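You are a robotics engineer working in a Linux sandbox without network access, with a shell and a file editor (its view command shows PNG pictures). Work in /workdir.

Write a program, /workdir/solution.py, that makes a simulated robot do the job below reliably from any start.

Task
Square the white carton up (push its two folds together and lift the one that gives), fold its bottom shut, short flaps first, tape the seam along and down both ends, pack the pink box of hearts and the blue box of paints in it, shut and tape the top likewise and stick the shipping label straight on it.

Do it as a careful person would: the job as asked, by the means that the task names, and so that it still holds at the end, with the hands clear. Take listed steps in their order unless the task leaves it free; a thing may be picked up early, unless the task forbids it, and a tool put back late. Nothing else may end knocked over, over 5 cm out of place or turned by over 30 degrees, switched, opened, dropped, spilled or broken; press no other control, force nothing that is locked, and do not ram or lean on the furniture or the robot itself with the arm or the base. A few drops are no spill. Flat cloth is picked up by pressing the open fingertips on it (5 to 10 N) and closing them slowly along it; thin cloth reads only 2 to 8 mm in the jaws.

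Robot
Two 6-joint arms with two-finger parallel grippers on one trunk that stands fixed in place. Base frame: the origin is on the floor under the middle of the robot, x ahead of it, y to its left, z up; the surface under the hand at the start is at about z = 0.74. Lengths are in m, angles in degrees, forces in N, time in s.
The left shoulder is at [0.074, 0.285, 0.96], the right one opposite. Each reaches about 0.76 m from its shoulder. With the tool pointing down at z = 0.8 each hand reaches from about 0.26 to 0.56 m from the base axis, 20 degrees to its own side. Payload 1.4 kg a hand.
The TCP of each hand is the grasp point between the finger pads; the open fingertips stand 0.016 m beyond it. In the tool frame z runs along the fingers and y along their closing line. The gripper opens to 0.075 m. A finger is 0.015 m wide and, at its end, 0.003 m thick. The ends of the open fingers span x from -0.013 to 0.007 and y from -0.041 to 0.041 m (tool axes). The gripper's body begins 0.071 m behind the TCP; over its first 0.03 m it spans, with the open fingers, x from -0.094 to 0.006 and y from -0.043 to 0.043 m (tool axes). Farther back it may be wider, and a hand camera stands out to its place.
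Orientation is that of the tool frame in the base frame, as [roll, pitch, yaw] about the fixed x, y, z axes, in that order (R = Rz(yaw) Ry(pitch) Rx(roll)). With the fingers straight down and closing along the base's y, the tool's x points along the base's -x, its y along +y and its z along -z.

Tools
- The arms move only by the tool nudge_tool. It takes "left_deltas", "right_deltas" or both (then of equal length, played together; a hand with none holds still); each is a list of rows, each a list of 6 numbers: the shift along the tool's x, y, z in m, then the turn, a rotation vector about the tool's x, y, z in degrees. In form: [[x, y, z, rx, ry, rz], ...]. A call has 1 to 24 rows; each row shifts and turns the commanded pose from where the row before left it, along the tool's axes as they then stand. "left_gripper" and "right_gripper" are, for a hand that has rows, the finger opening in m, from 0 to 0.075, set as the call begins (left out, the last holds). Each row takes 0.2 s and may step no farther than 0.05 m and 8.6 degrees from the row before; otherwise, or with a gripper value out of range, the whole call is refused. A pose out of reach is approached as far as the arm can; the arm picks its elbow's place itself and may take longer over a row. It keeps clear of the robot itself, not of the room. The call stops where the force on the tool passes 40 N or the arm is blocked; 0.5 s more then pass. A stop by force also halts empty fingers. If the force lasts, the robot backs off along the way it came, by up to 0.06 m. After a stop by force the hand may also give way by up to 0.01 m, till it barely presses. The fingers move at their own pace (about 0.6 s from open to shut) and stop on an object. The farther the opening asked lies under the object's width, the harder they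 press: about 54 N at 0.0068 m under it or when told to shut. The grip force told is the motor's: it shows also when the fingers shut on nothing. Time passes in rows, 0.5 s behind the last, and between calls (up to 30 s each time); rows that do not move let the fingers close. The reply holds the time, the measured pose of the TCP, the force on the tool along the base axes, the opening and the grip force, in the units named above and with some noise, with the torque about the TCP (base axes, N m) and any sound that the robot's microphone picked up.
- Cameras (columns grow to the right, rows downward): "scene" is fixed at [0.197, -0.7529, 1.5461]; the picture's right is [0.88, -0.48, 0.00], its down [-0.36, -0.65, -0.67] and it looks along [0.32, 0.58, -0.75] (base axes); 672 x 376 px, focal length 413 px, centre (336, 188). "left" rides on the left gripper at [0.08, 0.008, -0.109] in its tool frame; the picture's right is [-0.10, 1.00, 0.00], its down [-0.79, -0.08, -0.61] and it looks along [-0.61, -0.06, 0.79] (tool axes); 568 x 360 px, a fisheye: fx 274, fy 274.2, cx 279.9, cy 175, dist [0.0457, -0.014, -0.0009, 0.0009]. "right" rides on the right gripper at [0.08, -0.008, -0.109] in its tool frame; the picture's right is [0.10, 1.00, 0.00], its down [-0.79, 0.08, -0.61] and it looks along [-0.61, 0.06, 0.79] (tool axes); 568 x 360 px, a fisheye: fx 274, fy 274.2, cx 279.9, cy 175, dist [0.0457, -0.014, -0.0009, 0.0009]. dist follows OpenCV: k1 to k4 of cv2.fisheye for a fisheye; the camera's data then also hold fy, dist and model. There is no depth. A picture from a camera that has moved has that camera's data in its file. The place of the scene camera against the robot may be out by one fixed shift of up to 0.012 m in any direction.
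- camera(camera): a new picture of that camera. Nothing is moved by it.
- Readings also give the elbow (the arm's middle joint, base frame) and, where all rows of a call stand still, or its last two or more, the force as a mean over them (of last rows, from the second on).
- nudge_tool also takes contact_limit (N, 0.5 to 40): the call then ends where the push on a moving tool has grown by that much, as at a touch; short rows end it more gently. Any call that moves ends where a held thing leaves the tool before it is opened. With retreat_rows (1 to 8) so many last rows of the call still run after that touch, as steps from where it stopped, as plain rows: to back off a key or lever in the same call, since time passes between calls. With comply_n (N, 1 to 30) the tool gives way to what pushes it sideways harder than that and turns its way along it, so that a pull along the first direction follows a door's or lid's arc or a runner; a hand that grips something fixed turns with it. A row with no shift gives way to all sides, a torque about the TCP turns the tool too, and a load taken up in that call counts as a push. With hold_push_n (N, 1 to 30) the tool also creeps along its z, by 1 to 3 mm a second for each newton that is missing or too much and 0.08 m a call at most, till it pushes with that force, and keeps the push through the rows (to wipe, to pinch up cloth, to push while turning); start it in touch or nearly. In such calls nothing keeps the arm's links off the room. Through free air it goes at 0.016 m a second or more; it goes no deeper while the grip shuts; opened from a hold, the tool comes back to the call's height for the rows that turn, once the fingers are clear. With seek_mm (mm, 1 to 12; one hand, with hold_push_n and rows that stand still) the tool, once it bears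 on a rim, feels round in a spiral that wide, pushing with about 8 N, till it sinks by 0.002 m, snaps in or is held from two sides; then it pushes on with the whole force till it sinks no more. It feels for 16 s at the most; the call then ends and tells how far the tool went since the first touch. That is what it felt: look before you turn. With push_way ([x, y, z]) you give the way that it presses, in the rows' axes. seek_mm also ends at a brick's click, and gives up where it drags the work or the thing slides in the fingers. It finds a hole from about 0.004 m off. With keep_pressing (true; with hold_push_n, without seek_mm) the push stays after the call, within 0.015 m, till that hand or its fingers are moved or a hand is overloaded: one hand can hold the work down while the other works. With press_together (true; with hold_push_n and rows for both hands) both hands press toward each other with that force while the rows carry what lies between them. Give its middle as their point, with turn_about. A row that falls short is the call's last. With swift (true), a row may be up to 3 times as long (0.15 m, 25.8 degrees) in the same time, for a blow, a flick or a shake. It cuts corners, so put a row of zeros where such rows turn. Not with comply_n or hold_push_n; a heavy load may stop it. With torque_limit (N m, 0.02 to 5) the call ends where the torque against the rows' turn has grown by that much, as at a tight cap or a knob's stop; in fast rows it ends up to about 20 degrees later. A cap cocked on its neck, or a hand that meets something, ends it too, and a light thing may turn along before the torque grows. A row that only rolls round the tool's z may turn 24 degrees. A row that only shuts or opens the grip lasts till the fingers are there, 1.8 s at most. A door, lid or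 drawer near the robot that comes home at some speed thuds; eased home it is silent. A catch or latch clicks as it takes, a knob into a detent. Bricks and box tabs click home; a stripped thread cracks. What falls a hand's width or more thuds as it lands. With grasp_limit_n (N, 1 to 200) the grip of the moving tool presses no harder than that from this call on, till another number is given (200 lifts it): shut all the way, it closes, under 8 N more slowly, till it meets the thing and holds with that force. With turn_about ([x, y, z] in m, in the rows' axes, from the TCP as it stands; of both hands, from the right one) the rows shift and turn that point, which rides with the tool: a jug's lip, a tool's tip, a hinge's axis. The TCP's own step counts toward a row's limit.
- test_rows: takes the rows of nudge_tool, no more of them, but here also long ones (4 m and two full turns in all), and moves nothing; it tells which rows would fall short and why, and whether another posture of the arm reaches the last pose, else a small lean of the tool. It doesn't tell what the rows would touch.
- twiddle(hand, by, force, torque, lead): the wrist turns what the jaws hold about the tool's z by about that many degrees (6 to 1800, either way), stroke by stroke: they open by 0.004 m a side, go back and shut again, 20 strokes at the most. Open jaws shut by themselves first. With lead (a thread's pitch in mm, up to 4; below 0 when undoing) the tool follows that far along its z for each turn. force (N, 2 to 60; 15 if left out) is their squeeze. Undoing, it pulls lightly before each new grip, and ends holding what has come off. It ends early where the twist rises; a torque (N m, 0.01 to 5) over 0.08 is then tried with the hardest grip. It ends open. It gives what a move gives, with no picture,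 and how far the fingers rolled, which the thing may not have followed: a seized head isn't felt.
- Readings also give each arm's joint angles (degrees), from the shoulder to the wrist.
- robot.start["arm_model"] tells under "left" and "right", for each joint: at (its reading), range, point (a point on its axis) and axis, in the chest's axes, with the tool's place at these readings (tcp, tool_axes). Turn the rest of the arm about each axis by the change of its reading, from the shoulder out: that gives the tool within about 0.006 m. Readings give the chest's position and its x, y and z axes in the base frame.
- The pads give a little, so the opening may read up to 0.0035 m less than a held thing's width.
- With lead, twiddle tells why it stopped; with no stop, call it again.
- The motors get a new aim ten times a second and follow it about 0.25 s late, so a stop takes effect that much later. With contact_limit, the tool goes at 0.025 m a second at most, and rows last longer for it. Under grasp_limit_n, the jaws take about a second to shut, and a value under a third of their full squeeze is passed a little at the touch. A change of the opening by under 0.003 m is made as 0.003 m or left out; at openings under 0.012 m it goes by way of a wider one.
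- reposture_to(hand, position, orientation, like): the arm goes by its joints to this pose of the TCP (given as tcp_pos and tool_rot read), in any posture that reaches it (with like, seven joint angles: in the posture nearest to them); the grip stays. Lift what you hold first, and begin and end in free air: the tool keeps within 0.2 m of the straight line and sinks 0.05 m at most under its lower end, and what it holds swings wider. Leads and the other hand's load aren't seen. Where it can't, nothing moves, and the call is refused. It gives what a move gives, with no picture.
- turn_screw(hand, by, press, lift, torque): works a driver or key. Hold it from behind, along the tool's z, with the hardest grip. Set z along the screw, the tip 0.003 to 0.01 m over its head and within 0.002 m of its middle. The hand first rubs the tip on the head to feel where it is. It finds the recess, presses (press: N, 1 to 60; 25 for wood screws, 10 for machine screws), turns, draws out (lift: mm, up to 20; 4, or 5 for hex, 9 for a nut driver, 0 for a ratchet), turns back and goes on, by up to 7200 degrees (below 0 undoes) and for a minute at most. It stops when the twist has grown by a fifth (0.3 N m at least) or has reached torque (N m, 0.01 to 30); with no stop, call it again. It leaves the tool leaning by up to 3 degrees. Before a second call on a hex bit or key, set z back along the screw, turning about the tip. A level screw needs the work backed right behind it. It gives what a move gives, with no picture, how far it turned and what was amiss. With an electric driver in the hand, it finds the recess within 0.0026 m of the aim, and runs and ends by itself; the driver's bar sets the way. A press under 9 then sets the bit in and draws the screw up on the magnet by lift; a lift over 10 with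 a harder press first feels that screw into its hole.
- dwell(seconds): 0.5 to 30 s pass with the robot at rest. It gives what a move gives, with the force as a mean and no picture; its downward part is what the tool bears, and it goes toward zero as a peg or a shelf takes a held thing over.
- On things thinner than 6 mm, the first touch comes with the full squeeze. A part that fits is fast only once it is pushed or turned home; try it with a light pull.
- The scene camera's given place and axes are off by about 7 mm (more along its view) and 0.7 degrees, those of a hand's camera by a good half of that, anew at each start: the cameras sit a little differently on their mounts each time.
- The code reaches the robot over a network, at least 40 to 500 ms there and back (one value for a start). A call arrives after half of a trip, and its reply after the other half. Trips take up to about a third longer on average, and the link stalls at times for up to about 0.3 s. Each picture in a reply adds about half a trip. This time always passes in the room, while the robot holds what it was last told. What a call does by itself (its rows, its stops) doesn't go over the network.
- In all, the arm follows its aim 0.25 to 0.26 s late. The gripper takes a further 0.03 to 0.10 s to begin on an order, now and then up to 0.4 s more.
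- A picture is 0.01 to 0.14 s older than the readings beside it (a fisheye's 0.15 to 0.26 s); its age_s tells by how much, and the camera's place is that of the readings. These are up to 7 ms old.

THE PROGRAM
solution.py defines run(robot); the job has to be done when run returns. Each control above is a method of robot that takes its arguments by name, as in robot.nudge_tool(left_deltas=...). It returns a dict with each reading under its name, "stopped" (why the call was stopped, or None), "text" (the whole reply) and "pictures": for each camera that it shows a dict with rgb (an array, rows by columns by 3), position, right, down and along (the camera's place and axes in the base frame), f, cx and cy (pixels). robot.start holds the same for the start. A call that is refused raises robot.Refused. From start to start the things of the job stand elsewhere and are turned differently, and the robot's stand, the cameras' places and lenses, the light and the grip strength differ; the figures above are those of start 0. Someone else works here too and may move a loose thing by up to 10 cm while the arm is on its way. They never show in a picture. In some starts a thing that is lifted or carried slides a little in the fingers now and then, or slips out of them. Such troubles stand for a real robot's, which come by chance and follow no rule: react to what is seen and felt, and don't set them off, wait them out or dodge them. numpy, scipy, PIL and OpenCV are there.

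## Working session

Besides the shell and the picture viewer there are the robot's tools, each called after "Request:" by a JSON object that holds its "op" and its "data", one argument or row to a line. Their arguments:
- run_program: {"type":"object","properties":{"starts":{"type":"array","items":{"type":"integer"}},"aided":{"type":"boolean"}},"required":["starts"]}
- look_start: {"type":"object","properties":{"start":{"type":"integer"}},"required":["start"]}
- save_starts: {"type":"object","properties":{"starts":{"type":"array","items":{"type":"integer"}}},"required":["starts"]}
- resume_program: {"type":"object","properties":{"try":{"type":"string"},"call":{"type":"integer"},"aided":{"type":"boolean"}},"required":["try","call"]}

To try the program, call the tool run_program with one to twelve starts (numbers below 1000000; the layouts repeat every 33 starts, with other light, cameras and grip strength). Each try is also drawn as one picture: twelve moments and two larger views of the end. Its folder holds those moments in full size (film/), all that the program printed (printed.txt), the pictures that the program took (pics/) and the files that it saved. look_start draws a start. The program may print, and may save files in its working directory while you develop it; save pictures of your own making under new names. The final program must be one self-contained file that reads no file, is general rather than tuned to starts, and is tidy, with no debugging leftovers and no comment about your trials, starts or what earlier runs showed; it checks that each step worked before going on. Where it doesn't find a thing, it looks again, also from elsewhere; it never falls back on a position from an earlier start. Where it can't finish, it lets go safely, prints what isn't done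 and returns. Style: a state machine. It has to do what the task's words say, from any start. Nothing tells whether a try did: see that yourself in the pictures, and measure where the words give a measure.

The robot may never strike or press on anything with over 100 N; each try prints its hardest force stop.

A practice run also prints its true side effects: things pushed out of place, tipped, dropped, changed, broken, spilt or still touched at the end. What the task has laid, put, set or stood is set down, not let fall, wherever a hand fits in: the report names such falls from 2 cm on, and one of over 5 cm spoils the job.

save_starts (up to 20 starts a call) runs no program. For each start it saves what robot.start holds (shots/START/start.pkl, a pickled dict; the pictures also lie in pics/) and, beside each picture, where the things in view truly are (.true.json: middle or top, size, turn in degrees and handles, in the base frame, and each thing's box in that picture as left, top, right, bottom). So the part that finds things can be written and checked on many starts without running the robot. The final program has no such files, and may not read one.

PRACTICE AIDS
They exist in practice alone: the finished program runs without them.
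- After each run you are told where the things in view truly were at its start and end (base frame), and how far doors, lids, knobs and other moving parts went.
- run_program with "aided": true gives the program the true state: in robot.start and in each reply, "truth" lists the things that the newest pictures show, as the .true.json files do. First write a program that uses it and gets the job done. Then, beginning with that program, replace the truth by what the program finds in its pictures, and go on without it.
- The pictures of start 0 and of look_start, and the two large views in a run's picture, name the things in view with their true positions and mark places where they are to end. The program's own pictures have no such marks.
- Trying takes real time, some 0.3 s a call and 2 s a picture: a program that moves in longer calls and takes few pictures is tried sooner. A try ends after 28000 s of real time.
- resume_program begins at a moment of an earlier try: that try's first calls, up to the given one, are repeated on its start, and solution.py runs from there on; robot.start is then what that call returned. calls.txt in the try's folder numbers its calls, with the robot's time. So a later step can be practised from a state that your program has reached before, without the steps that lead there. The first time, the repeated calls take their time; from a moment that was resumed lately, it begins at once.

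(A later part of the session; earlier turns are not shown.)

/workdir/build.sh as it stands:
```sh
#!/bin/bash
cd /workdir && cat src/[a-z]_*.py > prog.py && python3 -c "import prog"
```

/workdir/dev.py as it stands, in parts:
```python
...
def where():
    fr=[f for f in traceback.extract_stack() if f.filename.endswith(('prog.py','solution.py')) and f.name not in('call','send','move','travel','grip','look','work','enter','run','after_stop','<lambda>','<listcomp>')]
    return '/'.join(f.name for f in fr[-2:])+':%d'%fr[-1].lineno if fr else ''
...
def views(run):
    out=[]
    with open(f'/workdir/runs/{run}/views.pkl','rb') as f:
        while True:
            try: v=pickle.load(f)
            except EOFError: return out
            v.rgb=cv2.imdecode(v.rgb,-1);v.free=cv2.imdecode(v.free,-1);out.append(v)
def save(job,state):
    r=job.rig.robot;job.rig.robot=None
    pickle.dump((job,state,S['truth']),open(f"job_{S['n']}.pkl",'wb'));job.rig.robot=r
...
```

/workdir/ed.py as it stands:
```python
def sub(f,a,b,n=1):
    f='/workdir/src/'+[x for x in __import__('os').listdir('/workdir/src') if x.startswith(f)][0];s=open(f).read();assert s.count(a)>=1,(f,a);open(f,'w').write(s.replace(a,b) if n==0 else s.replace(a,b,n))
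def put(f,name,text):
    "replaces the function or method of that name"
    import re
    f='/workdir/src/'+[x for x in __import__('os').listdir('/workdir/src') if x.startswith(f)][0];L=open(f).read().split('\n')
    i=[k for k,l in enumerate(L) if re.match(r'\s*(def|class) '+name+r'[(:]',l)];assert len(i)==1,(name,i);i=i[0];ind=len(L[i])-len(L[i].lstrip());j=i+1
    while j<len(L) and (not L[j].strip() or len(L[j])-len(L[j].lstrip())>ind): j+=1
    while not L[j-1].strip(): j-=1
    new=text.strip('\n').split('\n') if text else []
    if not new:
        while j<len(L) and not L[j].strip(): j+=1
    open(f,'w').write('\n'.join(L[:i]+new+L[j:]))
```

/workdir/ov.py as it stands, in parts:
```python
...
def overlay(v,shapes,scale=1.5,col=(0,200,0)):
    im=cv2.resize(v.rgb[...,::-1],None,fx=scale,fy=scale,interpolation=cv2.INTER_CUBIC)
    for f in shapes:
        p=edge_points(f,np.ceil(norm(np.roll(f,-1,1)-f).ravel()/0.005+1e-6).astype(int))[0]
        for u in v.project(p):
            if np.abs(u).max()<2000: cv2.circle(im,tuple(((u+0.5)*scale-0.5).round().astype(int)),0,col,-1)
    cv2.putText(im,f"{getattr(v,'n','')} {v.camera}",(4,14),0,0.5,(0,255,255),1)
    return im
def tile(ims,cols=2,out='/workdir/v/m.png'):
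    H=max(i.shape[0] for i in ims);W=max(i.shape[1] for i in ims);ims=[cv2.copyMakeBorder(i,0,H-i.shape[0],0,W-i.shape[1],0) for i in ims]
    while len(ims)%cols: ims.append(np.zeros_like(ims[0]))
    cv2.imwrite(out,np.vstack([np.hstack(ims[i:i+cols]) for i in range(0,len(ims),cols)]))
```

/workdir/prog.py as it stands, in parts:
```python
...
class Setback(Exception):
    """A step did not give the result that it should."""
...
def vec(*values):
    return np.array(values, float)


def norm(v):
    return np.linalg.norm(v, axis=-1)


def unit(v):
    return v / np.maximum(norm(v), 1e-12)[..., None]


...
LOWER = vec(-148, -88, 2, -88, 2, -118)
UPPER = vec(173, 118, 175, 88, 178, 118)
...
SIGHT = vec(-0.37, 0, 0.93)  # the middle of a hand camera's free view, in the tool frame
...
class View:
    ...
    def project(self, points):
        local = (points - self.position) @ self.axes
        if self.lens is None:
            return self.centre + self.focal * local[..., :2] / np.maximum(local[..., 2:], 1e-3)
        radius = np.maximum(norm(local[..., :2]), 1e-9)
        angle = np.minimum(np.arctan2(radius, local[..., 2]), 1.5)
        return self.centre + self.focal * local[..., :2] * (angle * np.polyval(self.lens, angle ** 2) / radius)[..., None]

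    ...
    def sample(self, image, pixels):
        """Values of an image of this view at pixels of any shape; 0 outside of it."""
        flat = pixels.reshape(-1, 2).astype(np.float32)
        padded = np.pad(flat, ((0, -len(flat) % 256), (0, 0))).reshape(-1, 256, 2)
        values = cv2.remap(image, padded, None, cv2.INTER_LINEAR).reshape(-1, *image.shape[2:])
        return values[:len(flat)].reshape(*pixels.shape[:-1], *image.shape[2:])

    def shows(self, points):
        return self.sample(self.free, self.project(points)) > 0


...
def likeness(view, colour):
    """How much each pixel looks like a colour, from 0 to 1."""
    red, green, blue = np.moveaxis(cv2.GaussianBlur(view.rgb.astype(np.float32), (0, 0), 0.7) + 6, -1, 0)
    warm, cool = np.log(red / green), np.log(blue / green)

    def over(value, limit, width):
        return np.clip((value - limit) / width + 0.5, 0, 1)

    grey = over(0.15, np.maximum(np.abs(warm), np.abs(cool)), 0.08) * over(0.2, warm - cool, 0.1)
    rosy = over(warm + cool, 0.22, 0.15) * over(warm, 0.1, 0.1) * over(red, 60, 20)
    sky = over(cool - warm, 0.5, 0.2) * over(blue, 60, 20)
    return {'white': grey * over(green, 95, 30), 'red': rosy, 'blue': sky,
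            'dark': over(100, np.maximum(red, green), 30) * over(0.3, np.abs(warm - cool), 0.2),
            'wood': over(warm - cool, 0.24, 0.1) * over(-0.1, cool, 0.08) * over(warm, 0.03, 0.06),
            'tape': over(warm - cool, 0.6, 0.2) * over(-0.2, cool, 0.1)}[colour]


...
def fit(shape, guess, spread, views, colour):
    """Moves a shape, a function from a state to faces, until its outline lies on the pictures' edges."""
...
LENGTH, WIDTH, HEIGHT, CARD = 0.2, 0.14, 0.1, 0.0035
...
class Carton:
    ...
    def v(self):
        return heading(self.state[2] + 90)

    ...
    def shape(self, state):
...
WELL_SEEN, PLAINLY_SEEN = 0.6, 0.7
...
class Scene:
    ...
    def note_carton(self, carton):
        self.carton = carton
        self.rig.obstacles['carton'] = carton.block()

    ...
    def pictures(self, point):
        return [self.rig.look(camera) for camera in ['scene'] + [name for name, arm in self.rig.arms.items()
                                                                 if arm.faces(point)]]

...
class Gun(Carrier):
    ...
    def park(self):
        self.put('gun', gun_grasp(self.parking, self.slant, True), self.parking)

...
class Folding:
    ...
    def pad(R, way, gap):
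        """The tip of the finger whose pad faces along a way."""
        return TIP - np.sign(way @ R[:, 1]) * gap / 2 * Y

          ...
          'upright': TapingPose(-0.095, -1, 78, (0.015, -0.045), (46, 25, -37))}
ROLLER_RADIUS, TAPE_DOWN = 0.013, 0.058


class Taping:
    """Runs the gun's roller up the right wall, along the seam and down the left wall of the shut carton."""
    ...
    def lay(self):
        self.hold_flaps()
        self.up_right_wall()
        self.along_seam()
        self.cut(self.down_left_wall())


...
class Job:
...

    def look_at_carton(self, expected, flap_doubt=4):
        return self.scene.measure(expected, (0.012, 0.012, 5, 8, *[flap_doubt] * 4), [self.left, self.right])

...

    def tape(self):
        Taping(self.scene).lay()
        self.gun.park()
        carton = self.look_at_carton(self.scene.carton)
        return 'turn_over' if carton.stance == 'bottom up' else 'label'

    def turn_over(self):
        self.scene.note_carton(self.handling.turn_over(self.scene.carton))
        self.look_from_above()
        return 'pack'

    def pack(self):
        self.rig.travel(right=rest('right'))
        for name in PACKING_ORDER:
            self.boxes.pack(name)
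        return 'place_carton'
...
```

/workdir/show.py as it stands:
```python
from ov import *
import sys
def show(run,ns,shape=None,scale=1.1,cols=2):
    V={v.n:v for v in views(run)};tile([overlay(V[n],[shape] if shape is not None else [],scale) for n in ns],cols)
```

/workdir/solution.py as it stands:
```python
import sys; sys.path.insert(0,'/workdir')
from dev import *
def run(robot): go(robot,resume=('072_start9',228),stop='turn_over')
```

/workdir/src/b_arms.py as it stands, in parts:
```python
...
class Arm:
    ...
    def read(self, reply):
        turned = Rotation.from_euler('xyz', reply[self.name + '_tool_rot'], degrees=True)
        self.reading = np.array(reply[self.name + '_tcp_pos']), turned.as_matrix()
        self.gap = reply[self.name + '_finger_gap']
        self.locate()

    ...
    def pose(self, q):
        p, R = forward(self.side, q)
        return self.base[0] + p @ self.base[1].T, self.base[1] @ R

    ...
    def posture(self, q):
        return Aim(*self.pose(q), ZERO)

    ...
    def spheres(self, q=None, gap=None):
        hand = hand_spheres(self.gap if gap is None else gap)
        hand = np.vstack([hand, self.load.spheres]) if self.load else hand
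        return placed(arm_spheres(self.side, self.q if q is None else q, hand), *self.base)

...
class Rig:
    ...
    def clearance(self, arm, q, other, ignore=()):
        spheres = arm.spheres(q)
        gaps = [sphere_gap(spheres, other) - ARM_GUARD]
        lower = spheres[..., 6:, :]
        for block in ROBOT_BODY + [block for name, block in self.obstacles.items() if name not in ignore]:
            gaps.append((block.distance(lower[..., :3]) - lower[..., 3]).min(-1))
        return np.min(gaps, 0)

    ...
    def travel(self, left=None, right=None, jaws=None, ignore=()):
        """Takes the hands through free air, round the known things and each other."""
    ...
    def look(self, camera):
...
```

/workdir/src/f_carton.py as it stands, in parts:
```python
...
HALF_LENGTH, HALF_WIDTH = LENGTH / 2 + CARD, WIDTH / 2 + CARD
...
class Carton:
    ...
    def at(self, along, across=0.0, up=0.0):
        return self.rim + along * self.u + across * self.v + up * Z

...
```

```bash
cd /workdir && W=220 ./lg 228 300
```

```text
== #228 0s tape
#230 hold_flaps:1844 r e[1 1 3] 1d F[0 0 0] R4 g22 L45/7 BW=92 Bb=45 Fb=46 Lb=88 Rb=88 |346 -64 861 y-88 t90
#231 hold_flaps:1844 l e[-2 0 -3] 1d F[0 0 1] R5 g70 BW=92 Bb=45 Fb=46 Lb=88 Rb=88 Bt=2 |346 -64 861 y-88 t90
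#232 hold_flaps:1845 l e[2 1 7] 0d F[1 -2 -1] R2 g70 BW=92 Bb=45 Fb=46 Lb=88 Rb=88 Bt=2 |346 -64 861 y-88 t90
#233 hold_flaps:1846 l e[1 0 3] 1d F[0 -1 -4] R6 g70 BW=92 Bb=59 Fb=64 Lb=89 Rb=88 Bt=2 |347 -64 861 y-88 t90
#234 hold_flaps:1847 l e[7 -5 7] 3d F[-1 0 -9] R11 g55 L80/6 BW=92 Bb=83 Fb=88 Lb=90 Rb=89 |346 -64 861 y-88 t90
#235 hold_flaps:1848 l e[7 -5 13] 3d F[0 0 -11] R12 g55 L97/8 BW=92 Bb=87 Fb=90 Lb=90 Rb=90 |346 -64 861 y-88 t90
#236 roll:1839 r e[-1 0 -3] 1d F[-3 -1 3] R2 g22 BW=92 Bb=87 Fb=90 Lb=90 Rb=90 |346 -64 861 y-88 t90
#237 roll:1839 r e[2 1 5] 1d F[-1 -1 1] R5 g22 L45/8 BW=92 Bb=87 Fb=90 Lb=90 Rb=90 |346 -64 861 y-88 t90
#238 roll:1839 r e[0 0 -3] 0d F[-7 -3 6] R3 g22 BW=92 Bb=87 Fb=90 Lb=90 Rb=90 |346 -64 861 y-88 t90
#239 roll:1839 r e[1 -1 -1] 1d F[-8 1 6] R8 g22 L57/6 BW=92 Bb=87 Fb=90 Lb=90 Rb=90 |346 -64 861 y-88 t90
#240 roll:1839 r e[4 -1 6] 2d F[-3 3 1] R9 g22 L58/5 BW=92 Bb=87 Fb=90 Lb=90 Rb=90 |346 -64 861 y-88 t90 >> ['heard: rip']
#241 roll:1839 r e[1 -1 0] 1d F[-6 2 3] R7 g22 L63/7 BW=92 Bb=87 Fb=90 Lb=90 Rb=90 |346 -64 861 y-88 t90 >> ['heard: rip']
#242 roll:1839 r e[-2 0 -1] 1d F[-3 1 1] R7 g22 L57/4 BW=92 Bb=87 Fb=90 Lb=90 Rb=90 |346 -64 861 y-88 t90
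#243 roll:1839 r e[4 3 13] 2d F[-2 -1 1] R6 g22 L55/4 BW=92 Bb=87 Fb=90 Lb=90 Rb=90 |346 -64 861 y-88 t90
#244 roll:1839 r e[-6 6 -11] 3d F[-5 -2 3] R5 g22 BW=92 Bb=88 Fb=90 Lb=90 Rb=90 |346 -64 861 y-88 t90
#245 roll:1839 r e[-7 -4 -5] 1d F[2 0 -11] R5 g22 L58/7 BW=92 Bb=90 Fb=90 Lb=90 Rb=90 |346 -64 861 y-88 t90 >> ['heard: rip']
#246 roll:1839 r e[1 6 -6] 1d F[-3 -1 -8] R7 g22 L58/9 BW=92 Bb=90 Fb=90 Lb=90 Rb=90 |346 -64 861 y-88 t90 >> ['heard: rip']
#247 along_seam:1868 l e[4 1 -1] 1d F[0 -1 0] R4 g55 BW=92 Bb=90 Fb=90 Lb=90 Rb=90 Bt=2 |346 -64 861 y-88 t90
#249 along_seam:1869 l e[2 2 3] 0d F[1 0 0] R3 g40 BW=92 Bb=90 Fb=90 Lb=90 Rb=90 Bt=2 |346 -64 861 y-88 t90
#250 roll:1839 r e[1 11 -6] 2d F[-3 -2 -7] R6 g22 L52/8 BW=92 Bb=90 Fb=90 Lb=90 Rb=90 Bt=2 |346 -64 861 y-88 t90 >> ['heard: rip']
#251 roll:1839 r e[3 5 -5] 1d F[0 0 -10] R6 g22 L42/7 BW=92 Bb=90 Fb=90 Lb=90 Rb=90 Bt=2 |346 -64 861 y-88 t90 >> ['heard: rip']
#252 roll:1839 r e[1 4 -4] 1d F[0 0 -9] R6 g22 BW=92 Bb=90 Fb=90 Lb=90 Rb=90 Bt=2 |346 -64 861 y-88 t90 >> ['heard: rip']
#253 roll:1839 r e[1 1 -1] 1d F[0 0 -8] R5 g22 BW=92 Bb=90 Fb=90 Lb=90 Rb=90 Bt=2 |346 -64 861 y-88 t90 >> ['heard: rip']
#254 roll:1839 r e[0 -1 2] 0d F[0 0 -6] R5 g22 BW=92 Bb=90 Fb=90 Lb=90 Rb=90 |346 -64 861 y-88 t90 >> ['heard: rip']
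#255 roll:1839 r e[1 -1 4] 0d F[0 0 -5] R6 g22 BW=92 Bb=90 Fb=90 Lb=90 Rb=90 |346 -64 861 y-88 t90 >> ['heard: rip']
#257 down_left_wall:1876 l e[-4 -1 -3] 1d F[1 0 0] R5 g40 BW=92 Bb=90 Fb=90 Lb=90 Rb=90 |346 -64 861 y-88 t90
#258 down_left_wall:1877 l e[1 5 17] 2d F[2 -3 -16] R22 g40 L94/6 BW=92 Bb=90 Fb=90 Lb=90 Rb=90 Bt=6 Ft=-4 |352 -64 861 y-88 t90
#259 down_left_wall:1877 l e[1 5 17] 2d F[3 -4 -17] R22 g40 L94/6 BW=92 Bb=90 Fb=90 Lb=90 Rb=90 Bt=7 Ft=-4 |353 -64 861 y-88 t90
#260 roll:1839 r e[0 -3 0] 1d F[0 1 -2] R7 g22 BW=92 Bb=90 Fb=90 Lb=90 Rb=90 Bt=7 Ft=-5 |353 -64 861 y-88 t90
#261 roll:1839 r e[0 0 0] 1d F[0 0 -2] R7 g22 BW=92 Bb=90 Fb=90 Lb=90 Rb=90 Bt=7 Ft=-5 |353 -64 861 y-88 t90
#262 roll:1839 r e[0 3 -5] 2d F[0 0 -2] R7 g22 BW=92 Bb=90 Fb=90 Lb=90 Rb=90 Bt=7 Ft=-5 |353 -64 861 y-88 t90
#263 roll:1839 r e[0 -1 4] 0d F[0 -1 0] R7 g22 BW=92 Bb=90 Fb=90 Lb=90 Rb=90 Bt=7 Ft=-5 |353 -64 861 y-88 t90
#264 roll:1839 r e[1 -5 7] 2d F[0 -5 1] R5 g22 BW=92 Bb=90 Fb=90 Lb=90 Rb=90 Bt=6 Ft=-5 |355 -67 861 y-88 t90 >> ['heard: rip']
#265 roll:1839 r e[0 -10 9] 1d F[0 -5 0] R5 g22 BW=92 Bb=90 Fb=90 Lb=90 Rb=90 Bt=5 Ft=-5 |356 -72 861 y-88 t90
#266 roll:1839 r e[-1 -15 5] 1d F[1 -5 0] R5 g22 BW=92 Bb=90 Fb=90 Lb=90 Rb=90 Bt=4 Ft=-5 |357 -76 861 y-89 t90 >> ['heard: rip']
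#267 roll:1839 r e[1 -16 6] 0d F[1 -6 0] R7 g22 BW=92 Bb=90 Fb=90 Lb=90 Rb=90 Bt=4 Ft=-5 |358 -77 861 y-89 t90 >> ['heard: rip']
#268 roll:1839 r e[1 -17 2] 0d F[1 -6 -1] R3 g22 BW=92 Bb=90 Fb=90 Lb=90 Rb=90 Bt=4 Ft=-5 |358 -78 861 y-89 t90
#269 roll:1839 r e[-1 0 4] 0d F[1 -1 1] R5 g22 BW=92 Bb=90 Fb=90 Lb=90 Rb=90 Bt=4 Ft=-5 |358 -78 861 y-89 t90
#270 down_left_wall:1890 l e[-4 0 -5] 1d F[0 1 1] R2 g40 BW=92 Bb=90 Fb=90 Lb=90 Rb=90 |352 -81 861 y-89 t90
#272 down_left_wall:1891 l e[0 3 5] 0d F[1 0 -2] R2 g40 BW=92 Bb=90 Fb=90 Lb=90 Rb=90 |352 -82 861 y-89 t90
#273 roll:1839 r e[-1 -9 2] 3d F[0 0 0] R7 g22 BW=92 Bb=90 Fb=90 Lb=90 Rb=90 |352 -92 861 y-88 t90
#274 roll:1839 r e[1 -8 3] 1d F[0 0 0] R7 g22 BW=92 Bb=90 Fb=90 Lb=90 Rb=90 |352 -92 861 y-88 t90
#275 roll:1839 r e[0 -4 -3] 1d F[0 0 0] R7 g22 BW=92 Bb=90 Fb=90 Lb=90 Rb=90 |352 -92 861 y-88 t90
#276 roll:1839 r e[1 -1 1] 0d F[0 0 0] R7 g22 BW=92 Bb=90 Fb=90 Lb=90 Rb=90 |352 -92 861 y-88 t90
#277 roll:1839 r e[0 0 1] 0d F[0 0 0] R7 g22 BW=92 Bb=90 Fb=90 Lb=90 Rb=90 |352 -92 861 y-88 t90
#278 cut:1901 r e[3 -1 1] 1d F[0 0 0] R5 g22 L42/3 BW=92 Bb=90 Fb=90 Lb=90 Rb=90 |352 -92 861 y-88 t90 >> ['heard: snap']
#281 put:1368 r e[-3 4 1] 1d F[0 0 -1] R4 g22 Rb=90 |352 -92 861 y-88 t90
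#282 go:1327 r e[0 2 1] 0d F[0 0 0] R3 g22  |352 -92 861 y-88 t90
#283 go:1327 r e[-2 2 -1] 1d F[0 0 0] R5 g22  |352 -92 861 y-88 t90
#284 go:1327 r e[2 1 4] 0d F[0 -1 -2] R2 g22  |352 -92 861 y-88 t90
#285 go:1327 r e[1 0 2] 0d F[0 0 -1] R2 g22  |352 -92 861 y-88 t90
#286 let_go:1365 r e[1 -1 2] 1d F[0 0 0] R1 g60  |352 -92 861 y-88 t90
#287 go:1327 r e[0 1 0] 0d F[0 0 -1] R1 g60 Rb=90 |352 -92 861 y-88 t90
   fit red sr s0.87 [384,-605,62] +- [0.6,1.0,0.4]
   fit card s s0.74 [431,-98,-89,92,89,88,46,46] +- [0.4,1.3,0.3,1.5]
#291 look_again:1240 l e[0 2 -3] 1d F[1 -2 -1] R2 g40 BW=92 Bb=90 Fb=90 Lb=90 Rb=90 |352 -92 861 y-88 t90
   fit card sl s0.73 [429,-99,-90,90,89,88,57,46] +- [0.3,0.6,0.2,0.6]
== #292 515s turn_over
```

```bash
cd /workdir && python3 - <<'E'
from dev import *
from show import *
V=views('073_start9');print([(v.n,v.camera) for v in V])
ims=[cv2.resize(v.rgb,None,fx=1.3,fy=1.3) for v in V[-2:]]
from PIL import Image
h=max(i.shape[0] for i in ims)
Image.fromarray(np.hstack([np.pad(i,((0,h-i.shape[0]),(0,0),(0,0))) for i in ims])).save('v/m.png')
E
sed -n '/^class View/,/^def /p' src/c_vision.py; cat ov.py
```

```text
[(288, 'scene'), (289, 'right'), (290, 'scene'), (292, 'left')]
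class View:
    """A picture, its camera, and the spheres of the arms that may hide things in it."""

    def __init__(self, camera, picture, arms):
        self.camera, self.rgb, self.arms = camera, np.ascontiguousarray(picture['rgb']), arms
        self.position, self.axes = vec(*picture['position']), camera_axes(picture)
        self.focal = vec(picture['f'], picture.get('fy', picture['f']))
        self.centre = vec(picture['cx'], picture['cy'])
        self.lens = np.r_[picture['dist'][::-1], 1] if picture.get('model') == 'fisheye' else None
        self.size = vec(*self.rgb.shape[1::-1])
        self.read = self.q = None
        self.free = self.free_pixels()

    def project(self, points):
        local = (points - self.position) @ self.axes
        if self.lens is None:
            return self.centre + self.focal * local[..., :2] / np.maximum(local[..., 2:], 1e-3)
        radius = np.maximum(norm(local[..., :2]), 1e-9)
        angle = np.minimum(np.arctan2(radius, local[..., 2]), 1.5)
        return self.centre + self.focal * local[..., :2] * (angle * np.polyval(self.lens, angle ** 2) / radius)[..., None]

    def local_rays(self, pixels):
        flat = (pixels - self.centre) / self.focal
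        if self.lens is None:
            return unit(np.concatenate([flat, np.ones_like(flat[..., :1])], -1))
        radius = angle = norm(flat)[..., None]
        for _ in range(6):
            angle = radius / np.polyval(self.lens, angle ** 2)
        return np.concatenate([unit(flat) * np.sin(angle), np.cos(angle)], -1)

    def on_plane(self, pixels, z):
        rays = self.local_rays(pixels) @ self.axes.T
        return self.position + rays * (z - self.position[2]) / np.minimum(rays[..., 2:], -1e-3)

    def free_pixels(self):
        """A mask of the pixels that show neither the arms nor the rim of the lens."""
        width, height = self.size.astype(int)
        pixels = np.stack(np.meshgrid(np.arange(1.5, width, 4), np.arange(1.5, height, 4)), -1)
        rays = self.local_rays(pixels)
        middles = (self.arms[:, :3] - self.position) @ self.axes
        apart = norm(middles) > 0.045
        middles, radii = middles[apart], self.arms[apart, 3] + 0.002 + 0.006 * (norm(middles[apart]) > 0.25)
        along = rays @ middles.T
        hidden = ((along > 0) & (norm(middles) ** 2 - along ** 2 < radii ** 2)).any(-1)
        if self.lens is not None:
            hidden |= rays[..., 2] < cos(60)
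        return cv2.resize((~hidden).astype(np.uint8), (width, height), interpolation=cv2.INTER_NEAREST)

    def sample(self, image, pixels):
        """Values of an image of this view at pixels of any shape; 0 outside of it."""
        flat = pixels.reshape(-1, 2).astype(np.float32)
        padded = np.pad(flat, ((0, -len(flat) % 256), (0, 0))).reshape(-1, 256, 2)
        values = cv2.remap(image, padded, None, cv2.INTER_LINEAR).reshape(-1, *image.shape[2:])
        return values[:len(flat)].reshape(*pixels.shape[:-1], *image.shape[2:])

    def shows(self, points):
        return self.sample(self.free, self.project(points)) > 0


def table_grid(z, step):
from dev import *
def ortho(V,z,step=0.002):
    g=table_grid(z,step);tot=np.zeros(g.shape,np.float32);w=np.zeros(g.shape[:2],np.float32)
    for v in V:
        px=v.project(g);s=v.sample(v.free,px)*np.float32(unit(v.position-g)[...,2]**2);tot+=s[...,None]*v.sample(v.rgb,px);w+=s
    return (tot/np.maximum(w,1e-3)[...,None])[...,::-1].astype(np.uint8)
def up(im): return np.ascontiguousarray(np.swapaxes(im,0,1)[::-1,::-1])
def like(V,c,z,step=0.002): return cv2.cvtColor((fused(V,c,table_grid(z,step))[0]*255).astype(np.uint8),cv2.COLOR_GRAY2BGR)
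def overlay(v,shapes,scale=1.5,col=(0,200,0)):
    im=cv2.resize(v.rgb[...,::-1],None,fx=scale,fy=scale,interpolation=cv2.INTER_CUBIC)
    for f in shapes:
        p=edge_points(f,np.ceil(norm(np.roll(f,-1,1)-f).ravel()/0.005+1e-6).astype(int))[0]
        for u in v.project(p):
            if np.abs(u).max()<2000: cv2.circle(im,tuple(((u+0.5)*scale-0.5).round().astype(int)),0,col,-1)
    cv2.putText(im,f"{getattr(v,'n','')} {v.camera}",(4,14),0,0.5,(0,255,255),1)
    return im
def tile(ims,cols=2,out='/workdir/v/m.png'):
    H=max(i.shape[0] for i in ims);W=max(i.shape[1] for i in ims);ims=[cv2.copyMakeBorder(i,0,H-i.shape[0],0,W-i.shape[1],0) for i in ims]
    while len(ims)%cols: ims.append(np.zeros_like(ims[0]))
    cv2.imwrite(out,np.vstack([np.hstack(ims[i:i+cols]) for i in range(0,len(ims),cols)]))
```

View /workdir/v/m.png

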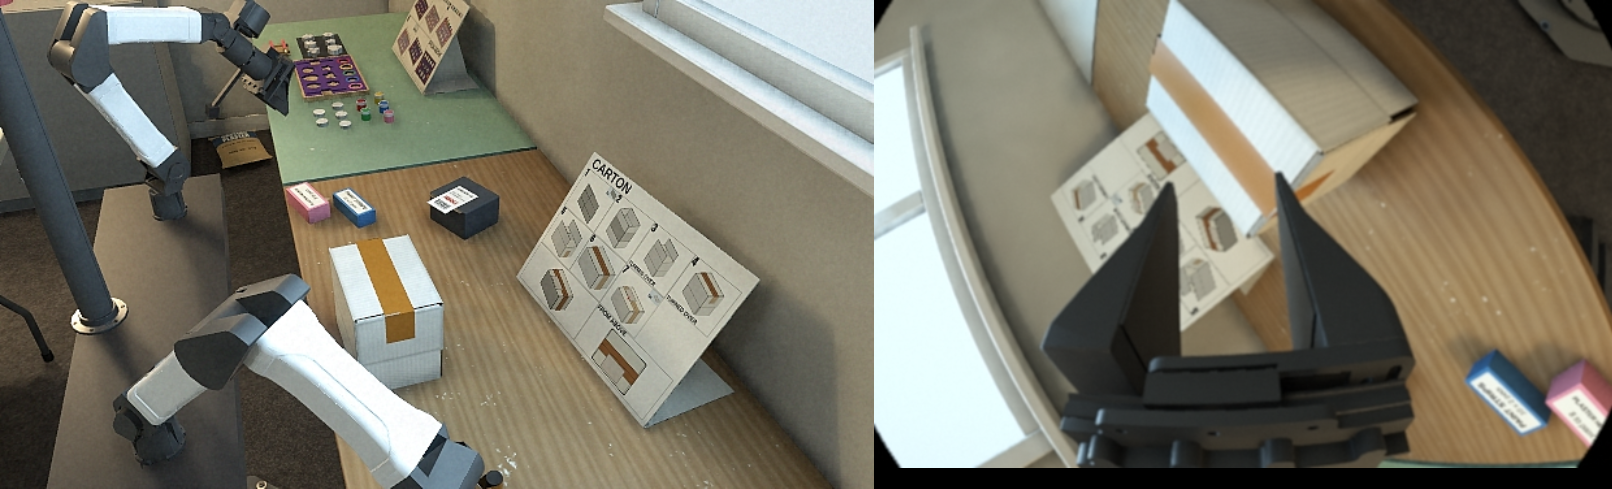

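```bash
cd /workdir && python3 - <<'E'
from ed import *
put('b','vantage','''
    def vantage(self, arm, point, views, way=None):
        """A free posture from which a hand's camera sees a point: along a way, or from another side than the views."""
        q = self.random.uniform(LOWER + vec(75, 50, 30, 12, 20, 12), UPPER - vec(100, 40, 35, 12, 20, 12), (40000, 6))
        p, R = arm.pose(q)
        sight = point - p - R @ arm.mount[0]
        ray = unit(sight)
        cost = (6 * norm(np.einsum('ni,nij->nj', ray, R) - SIGHT) + 8 * np.abs(norm(sight) - 0.34)
                + 2 * (np.abs(ray[:, 2] + 0.72) if way is None else 2 * norm(ray - way)) + np.abs(q - arm.q).max(1) / 200)
        for view in views:
            cost += 0.8 * np.exp(-4 * norm(ray - unit(point - view.position)) ** 2)
        best = np.argsort(cost)[:300]
        room = self.clearance(arm, q[best], self.other(arm).spheres())
        return arm.posture(q[best[np.argmin(cost[best] + 100 * np.maximum(0.05 - room, 0))]])
''')
put('g','look_again','''
    def look_again(self, arm, point, views, way=None):
        self.rig.travel(**{arm.name: self.rig.vantage(arm, point, views, way)})
        return views + [self.rig.look(arm.name)]
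''')
put('g','measure','''
    def measure(self, expected, spread, free=(), views=None):
        """Fits the carton to new pictures, starting from how it is expected, then from guesses round that."""
        free, middle = list(free), expected.rim - 0.04 * Z
        views, guess = views or self.pictures(middle), expected.state
        for attempt in range(4):
            found = fit(expected.shape, guess, spread, views, 'card')
            for noise in self.rig.random.normal(size=(6 + 8 * attempt, len(spread))):
                if found.support < PLAINLY_SEEN:
                    other = fit(expected.shape, expected.state + (2 + attempt) * noise * spread, spread, views, 'card')
                    found = max(found, other, key=lambda each: each.support)
            if found.support > WELL_SEEN and found.doubt[:2].max() < 0.0012:
                self.note_carton(replace(expected, state=found.state))
                return self.carton
            if not free:
                break
            views, guess = self.look_again(free[attempt % len(free)], middle, views), found.state
        raise Setback('the carton is not as expected')

    def views_of_ends(self):
        """Pictures of the carton's top and of both its end walls."""
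        views = []
        for arm in self.rig.arms.values():
            inward = arm.side * self.carton.u
            views += self.look_again(arm, self.carton.rim - 0.07 * inward, [], unit(inward - 0.7 * Z))
        return views + [self.rig.look('scene')]
''')
s=open('src/f_carton.py').read()
s+='''

def taped_share(carton, views, line, outward):
    """How much of a line on the carton lies under tape, which is browner than the card on either side of it."""
    points = line[:, None] + np.linspace(-0.056, 0.056, 15)[:, None] * carton.v
    taped = np.zeros(len(line), bool)
    for view in views:
        if unit(view.position - line.mean(0)) @ outward > 0.3:
            red, _, blue = np.moveaxis(view.sample(np.float32(view.rgb), view.project(points)) + 6, -1, 0)
            brown = np.where(view.shows(points), np.log(red / blue), np.nan)
            taped |= brown[:, 6:9].min(1) > np.fmin.reduce(brown[:, [0, 1, -2, -1]], 1) + 0.22
    return taped.mean()


def tape_lengths(carton, views):
    """The length of tape down the right wall, along the seam and down the left wall."""
    down, seam = np.linspace(-0.003, -0.097, 48), np.linspace(-0.097, 0.097, 64)
    right, left = (HEIGHT * taped_share(carton, views, carton.at(side * HALF_LENGTH) + down[:, None] * Z, side * carton.u)
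                   for side in (1, -1))
    return vec(right, LENGTH * taped_share(carton, views, carton.rim + seam[:, None] * carton.u, Z), left)
'''
open('src/f_carton.py','w').write(s)
put('z','tape','''
    def tape(self):
        Taping(self.scene).lay()
        self.gun.park()
        return 'check_tape'

    def check_tape(self):
        views, carton = self.scene.views_of_ends(), self.scene.carton
        carton = self.look_at_carton(replace(carton, state=np.r_[carton.state[:4], np.full(4, 90)]), 2, views)
        lengths = tape_lengths(carton, views)
        print(f'{carton.stance}: tape on the right wall, the seam and the left wall:', lengths.round(3))
        if (lengths < LEAST_TAPE).any():
            return 'take_gun'
        return 'turn_over' if carton.stance == 'bottom up' else 'label'
''')
put('z','look_at_carton','''
    def look_at_carton(self, expected, flap_doubt=4, views=None):
        return self.scene.measure(expected, (0.012, 0.012, 5, 8, *[flap_doubt] * 4), [self.left, self.right], views)
''')
sub('j',"ROLLER_RADIUS, TAPE_DOWN = 0.013, 0.058\n","ROLLER_RADIUS, TAPE_DOWN = 0.013, 0.058\nLEAST_TAPE = vec(0.034, 0.18, 0.034)\n")
sub('d',""",
            'wood': over(warm - cool, 0.24, 0.1) * over(-0.1, cool, 0.08) * over(warm, 0.03, 0.06),
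            'tape': over(warm - cool, 0.6, 0.2) * over(-0.2, cool, 0.1)}""","}")
E
grep -n "'wood'\|'tape'" src/*.py; ./build.sh && ./rs 073_start9 292 "stop='label',state='check_tape'"
```

```text
src/c_vision.py:76:    wood = cv2.blur(likeness(view, 'wood'), (9, 9))
src/z_job.py:94:        return 'tape'
```

Request:
{"op": "resume_program", "data": {
  "try": "073_start9",
  "call": 292,
  "aided": true
}}

```text
start 9: the program ran to its end; ended at 613 s after 51 calls; force stops 0; side effects: ro carton front bottom is still touched; ro gun is still touched; picture: runs/074_start9/film.png
truly, at the start (base frame, m): pink box of hearts middle [0.503, 0.27, 0.76], turned 41.0 degrees; white carton inside top [0.473, -0.012, 0.813], turned -112.0 degrees; blue box of paints middle [0.37, 0.251, 0.757], turned -12.0 degrees; shipping label middle [0.655, 0.244, 0.815], turned -65.0 degrees; white carton back bottom flap middle [0.381, -0.126, 0.751], turned to 0.0 degrees (shut 90.0, open 0.0); white carton right bottom flap middle [0.374, -0.155, 0.744], turned to -0.0 degrees (shut 90.0, open 0.0); white carton front bottom flap middle [0.434, 0.004, 0.742], turned to 0.0 degrees (shut 90.0, open 0.0); white carton left bottom flap middle [0.449, 0.03, 0.748], turned to 0.0 degrees (shut 90.0, open 0.0); white carton back wall middle [0.461, -0.158, 0.751], turned to 178.0 degrees (shut 90.0, open 0.0); white carton right wall middle [0.45, -0.187, 0.744], turned to 2.0 degrees (shut 90.0, open 0.0); white carton left wall middle [0.526, -0.001, 0.748], turned to 2.0 degrees (shut 90.0, open 0.0); white carton back top flap middle [0.541, -0.191, 0.751], turned to 0.0 degrees (shut 90.0, open 0.0); white carton right top flap middle [0.526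, -0.217, 0.744], turned to -0.0 degrees (shut 90.0, open 0.0); white carton front top flap middle [0.594, -0.061, 0.742], turned to 0.0 degrees (shut 90.0, open 0.0); white carton left top flap middle [0.602, -0.032, 0.748], turned to 0.0 degrees (shut 90.0, open 0.0); label feeder middle [0.685, 0.258, 0.777], turned -65.0 degrees
truly, at the end (base frame, m): white carton middle [0.357, -0.092, 0.861], turned -88.0 degrees; pink box of hearts middle [0.348, 0.41, 0.76], turned 19.0 degrees; white carton inside top [0.429, -0.089, 0.906], turned -88.0 degrees; blue box of paints middle [0.449, 0.362, 0.757], turned -161.0 degrees; shipping label middle [0.655, 0.244, 0.815], turned -65.0 degrees; white carton front bottom flap middle [0.393, -0.091, 0.912], turned to 90.3 degrees (shut 90.0, open 0.0); white carton right bottom flap middle [0.432, -0.157, 0.908], turned to 90.0 degrees (shut 90.0, open 0.0); red tape gun middle [0.424, 0.154, 0.977], turned -89.0 degrees; white carton back bottom flap middle [0.465, -0.092, 0.912], turned to 90.2 degrees (shut 90.0, open 0.0); white carton left bottom flap middle [0.425, -0.025, 0.908], turned to 90.0 degrees (shut 90.0, open 0.0); white carton right wall middle [0.433, -0.193, 0.861], turned to 88.4 degrees (shut 90.0, open 0.0); white carton back wall middle [0.501, -0.09, 0.861], turned to 91.6 degrees (shut 90.0, open 0.0); white carton left wall middle [0.425, 0.011, 0.861], turned to 88.4 degrees (shut 90.0, open 0.0); white carton front top flap middle [0.354, -0.092, 0.775], turned to -4.8 degrees (shut 90.0, open 0.0); white carton right top flap middle [0.432, -0.193, 0.779], turned to -0.0 degrees (shut 90.0, open 0.0); white carton left top flap middle [0.425, 0.011, 0.779], turned to 0.0 degrees (shut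 90.0, open 0.0)
truly, parts that move: white carton back bottom flap turns from 90 (shut) to 0 (open) degrees: 0 at the start, 0 to 90.3 on the way, 90.2 at the end; white carton right bottom flap turns from 90 (shut) to 0 (open) degrees: -0 at the start, -0 to 90 on the way, 90 at the end; white carton front bottom flap turns from 90 (shut) to 0 (open) degrees: 0 at the start, 0 to 90.3 on the way, 90.3 at the end; white carton left bottom flap turns from 90 (shut) to 0 (open) degrees: 0 at the start, 0 to 90 on the way, 90 at the end; white carton back wall turns from 90 (shut) to 0 (open) degrees: 178 at the start, 91.6 to 178 on the way, 91.6 at the end; white carton right wall turns from 90 (shut) to 0 (open) degrees: 2 at the start, 2 to 88.4 on the way, 88.4 at the end; white carton left wall turns from 90 (shut) to 0 (open) degrees: 2 at the start, 2 to 88.4 on the way, 88.4 at the end; white carton back top flap turns from 90 (shut) to 0 (open) degrees: 0 at the start, 0 to 0.5 on the way, 0.5 at the end
bottom up: tape on the right wall, the seam and the left wall: [0.06 0.2  0.01]
  File "/workdir/prog.py", line 505, in after_stop
    raise Setback(reason)
prog.Setback: a hand fell short of its way
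```

```bash
cd /workdir && W=200 ./lg 292 400; cat runs/$(ls runs | tail -1)/printed.txt
```

```text
== #292 0s check_tape
#293 look_again:1258 l e[-1 0 -1] 0d F[1 0 0] R4 g40 BW=92 Bb=90 Fb=90 Lb=90 Rb=90 |352 -92 861 y-88 t90
#296 look_again:1258 r e[-2 1 1] 0d F[0 0 0] R2 g60 BW=92 Bb=90 Fb=90 Lb=90 Rb=90 |352 -92 861 y-88 t90
   fit card lrs s0.91 [432,-97,-90,89,90,90,88,88] +- [0.2,0.6,0.2,0.6]
== #298 529s take_gun
#300 pick:1368 r e[0 2 0] 0d F[0 0 0] R4 g60 BW=92 Bb=90 Fb=90 Lb=90 Rb=90 |352 -92 861 y-88 t90
   fit red slr s0.90 [389,-599,62] +- [0.6,1.0,0.4]
#304 go:1353 r e[-1 0 1] 0d F[0 0 -1] R2 g60 BW=92 Bb=90 Fb=90 Lb=90 Rb=90 |352 -92 861 y-88 t90
#305 go:1353 r e[-2 0 -1] 0d F[0 0 0] R2 g60 BW=92 Bb=90 Fb=90 Lb=90 Rb=90 |352 -92 861 y-88 t90
#306 go:1353 r e[3 0 2] 0d F[0 0 -1] R2 g60 BW=92 Bb=90 Fb=90 Lb=90 Rb=90 |352 -92 861 y-88 t90
#307 pick:1376 r e[2 1 2] 0d F[0 0 -1] R0 g22 BW=92 Bb=90 Fb=90 Lb=90 Rb=90 |352 -92 861 y-88 t90
#308 go:1353 r e[-1 0 0] 0d F[0 0 0] R6 g22 BW=92 Bb=90 Fb=90 Lb=90 Rb=90 |352 -92 861 y-88 t90
== #308 546s tape
#310 hold_flaps:1871 l e[1 0 2] 0d F[0 0 0] R2 g70 r e[1 2 3] 1d F[-3 -1 2] R3 g22 L42/7 BW=92 Bb=90 Fb=90 Lb=90 Rb=90 |352 -92 861 y-88 t90
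#311 hold_flaps:1872 l e[1 0 7] 0d F[0 -1 -1] R4 g70 BW=92 Bb=90 Fb=90 Lb=90 Rb=90 |352 -92 861 y-88 t90
#312 hold_flaps:1873 l e[-6 6 -15] 3d F[0 -1 -2] R2 g70 BW=92 Bb=90 Fb=90 Lb=90 Rb=90 |352 -92 861 y-88 t90
#313 hold_flaps:1874 l e[0 -1 4] 1d F[0 0 -9] R10 g55 L71/5 BW=92 Bb=90 Fb=90 Lb=90 Rb=90 |352 -92 861 y-88 t90
#314 hold_flaps:1875 l e[5 -5 13] 2d F[0 0 -11] R13 g55 L97/7 BW=92 Bb=90 Fb=90 Lb=90 Rb=90 |352 -92 861 y-88 t90
#315 roll:1866 r e[0 0 -5] 1d F[-9 -3 7] R3 g22 BW=92 Bb=90 Fb=90 Lb=90 Rb=90 |352 -92 861 y-88 t90
#316 roll:1866 r e[1 3 4] 1d F[-8 -3 6] R4 g22 L47/6 BW=92 Bb=90 Fb=90 Lb=90 Rb=90 |352 -92 861 y-88 t90
#317 roll:1866 r e[-1 -2 -6] 1d F[-10 -3 8] R2 g22 BW=92 Bb=90 Fb=90 Lb=90 Rb=90 |352 -92 861 y-88 t90
#318 roll:1866 r e[3 -4 6] 1d F[-4 3 3] R9 g22 L58/6 BW=92 Bb=90 Fb=90 Lb=90 Rb=90 |352 -92 861 y-88 t90 >> ['heard: rip']
#319 roll:1866 r e[4 -4 9] 2d F[-5 3 2] R7 g22 L55/7 BW=92 Bb=90 Fb=90 Lb=90 Rb=90 |352 -92 861 y-88 t90 >> ['heard: rip']
#320 roll:1866 r e[3 -4 7] 2d F[-4 3 2] R7 g22 L54/7 BW=92 Bb=90 Fb=90 Lb=90 Rb=90 |352 -92 861 y-88 t90 >> ['heard: rip']
#321 roll:1866 r e[5 5 11] 2d F[-5 -1 2] R5 g22 BW=92 Bb=90 Fb=90 Lb=90 Rb=90 |352 -92 861 y-88 t90 >> ['heard: rip']
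#322 roll:1866 r e[0 0 6] 1d F[0 0 -1] R7 g22 L53/5 BW=92 Bb=90 Fb=90 Lb=90 Rb=90 |352 -92 861 y-88 t90
#323 roll:1866 r e[-4 5 -8] 2d F[-2 0 0] R5 g22 BW=92 Bb=90 Fb=90 Lb=90 Rb=90 |352 -92 861 y-88 t90
#324 roll:1866 r e[-4 0 -3] 1d F[-5 -2 -7] R7 g22 L64/9 BW=92 Bb=90 Fb=90 Lb=90 Rb=90 |351 -92 861 y-88 t90
#325 roll:1866 r e[-1 6 -4] 1d F[-2 0 -9] R6 g22 L63/9 BW=92 Bb=90 Fb=90 Lb=90 Rb=90 |352 -92 861 y-88 t90 >> ['heard: rip']
#326 along_seam:1895 l e[4 0 -2] 1d F[0 0 0] R3 g55 BW=92 Bb=90 Fb=90 Lb=90 Rb=90 |352 -92 861 y-88 t90
#328 along_seam:1896 l e[2 1 2] 0d F[0 0 0] R2 g40 BW=92 Bb=90 Fb=90 Lb=90 Rb=90 |352 -92 861 y-88 t90
#329 roll:1866 r e[0 10 -4] 2d F[-1 -1 -9] R7 g22 L57/8 BW=92 Bb=90 Fb=90 Lb=90 Rb=90 |352 -92 861 y-88 t90 >> ['heard: rip']
#330 roll:1866 r e[2 2 -4] 0d F[0 0 -10] R5 g22 L46/6 BW=92 Bb=90 Fb=90 Lb=90 Rb=90 |352 -92 861 y-88 t90 >> ['heard: rip']
#331 roll:1866 r e[2 5 -2] 1d F[0 0 -9] R6 g22 BW=92 Bb=90 Fb=90 Lb=90 Rb=90 |352 -92 861 y-88 t90 >> ['heard: rip']
#332 roll:1866 r e[1 -1 0] 1d F[0 0 -10] R6 g22 BW=92 Bb=90 Fb=90 Lb=90 Rb=90 |351 -92 861 y-88 t90 >> ['heard: rip']
#333 roll:1866 r e[0 -1 2] 0d F[0 0 -6] R6 g22 BW=92 Bb=90 Fb=90 Lb=90 Rb=90 |351 -92 861 y-88 t90 >> ['heard: rip']
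#334 roll:1866 r e[0 -1 4] 0d F[0 0 -5] R6 g22 BW=92 Bb=90 Fb=90 Lb=90 Rb=90 |351 -92 861 y-88 t90 >> ['heard: rip']
#336 down_left_wall:1903 l e[-2 2 1] 1d F[1 -1 0] R1 g40 BW=92 Bb=90 Fb=90 Lb=90 Rb=90 |351 -92 861 y-88 t90
#337 down_left_wall:1904 l e[1 8 17] 1d F[2 -4 -15] R21 g40 L94/6 BW=92 Bb=90 Fb=90 Lb=90 Rb=90 Ft=-4 |356 -92 861 y-88 t90
#338 down_left_wall:1904 l e[0 6 18] 1d F[3 -4 -16] R21 g40 L95/6 BW=92 Bb=90 Fb=90 Lb=90 Rb=90 Ft=-4 |356 -92 861 y-88 t90
#339 roll:1866 r e[-1 -5 0] 1d F[0 0 -3] R7 g22 BW=92 Bb=90 Fb=90 Lb=90 Rb=90 Ft=-5 |357 -92 861 y-88 t90
#340 roll:1866 r e[1 -3 0] 1d F[0 0 -3] R7 g22 BW=92 Bb=90 Fb=90 Lb=90 Rb=90 Ft=-5 |357 -92 861 y-88 t90
#341 roll:1866 r e[-1 2 -7] 1d F[0 0 -3] R6 g22 BW=92 Bb=90 Fb=90 Lb=90 Rb=90 Ft=-5 |357 -92 861 y-88 t90
#342 roll:1866 r e[-1 -3 -1] 1d F[0 0 0] R6 g22 BW=92 Bb=90 Fb=90 Lb=90 Rb=90 Ft=-5 |357 -92 861 y-88 t90
#343 roll:1866 r e[1 -3 1] 1d F[0 -1 -3] R4 g22 BW=92 Bb=90 Fb=90 Lb=90 Rb=90 Ft=-5 |357 -92 861 y-88 t90 >> ['right hand out of reach,approached as far as the arm can: row 1 (row 1: the arm would mee
!! SETBACK  a hand fell short of its way line 505
bottom up: tape on the right wall, the seam and the left wall: [0.06 0.2  0.01]
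  File "/workdir/prog.py", line 505, in after_stop
    raise Setback(reason)
prog.Setback: a hand fell short of its way
```

```bash
cd /workdir && python3 - <<'E'
from ed import *
sub('d',"""over(0.3, np.abs(warm - cool), 0.2)}""","""over(0.3, np.abs(warm - cool), 0.2),
            'wood': over(warm - cool, 0.24, 0.1) * over(-0.1, cool, 0.08) * over(warm, 0.03, 0.06)}""")
E
./build.sh; grep '#343' runs/074_start9/log.txt | cut -c150-500; python3 - <<'E'
from show import *
V=views('074_start9');print([(v.n,v.camera) for v in V])
tile([overlay(v,[],1.4) for v in V[:2]])
E
```

```text
reach, approached as far as the arm can: row 1 (row 1: the arm would meet the other arm; short by 0.017 m and 4.0 degrees)']
[(294, 'left'), (297, 'right'), (298, 'scene'), (301, 'scene'), (302, 'left'), (303, 'right')]
```

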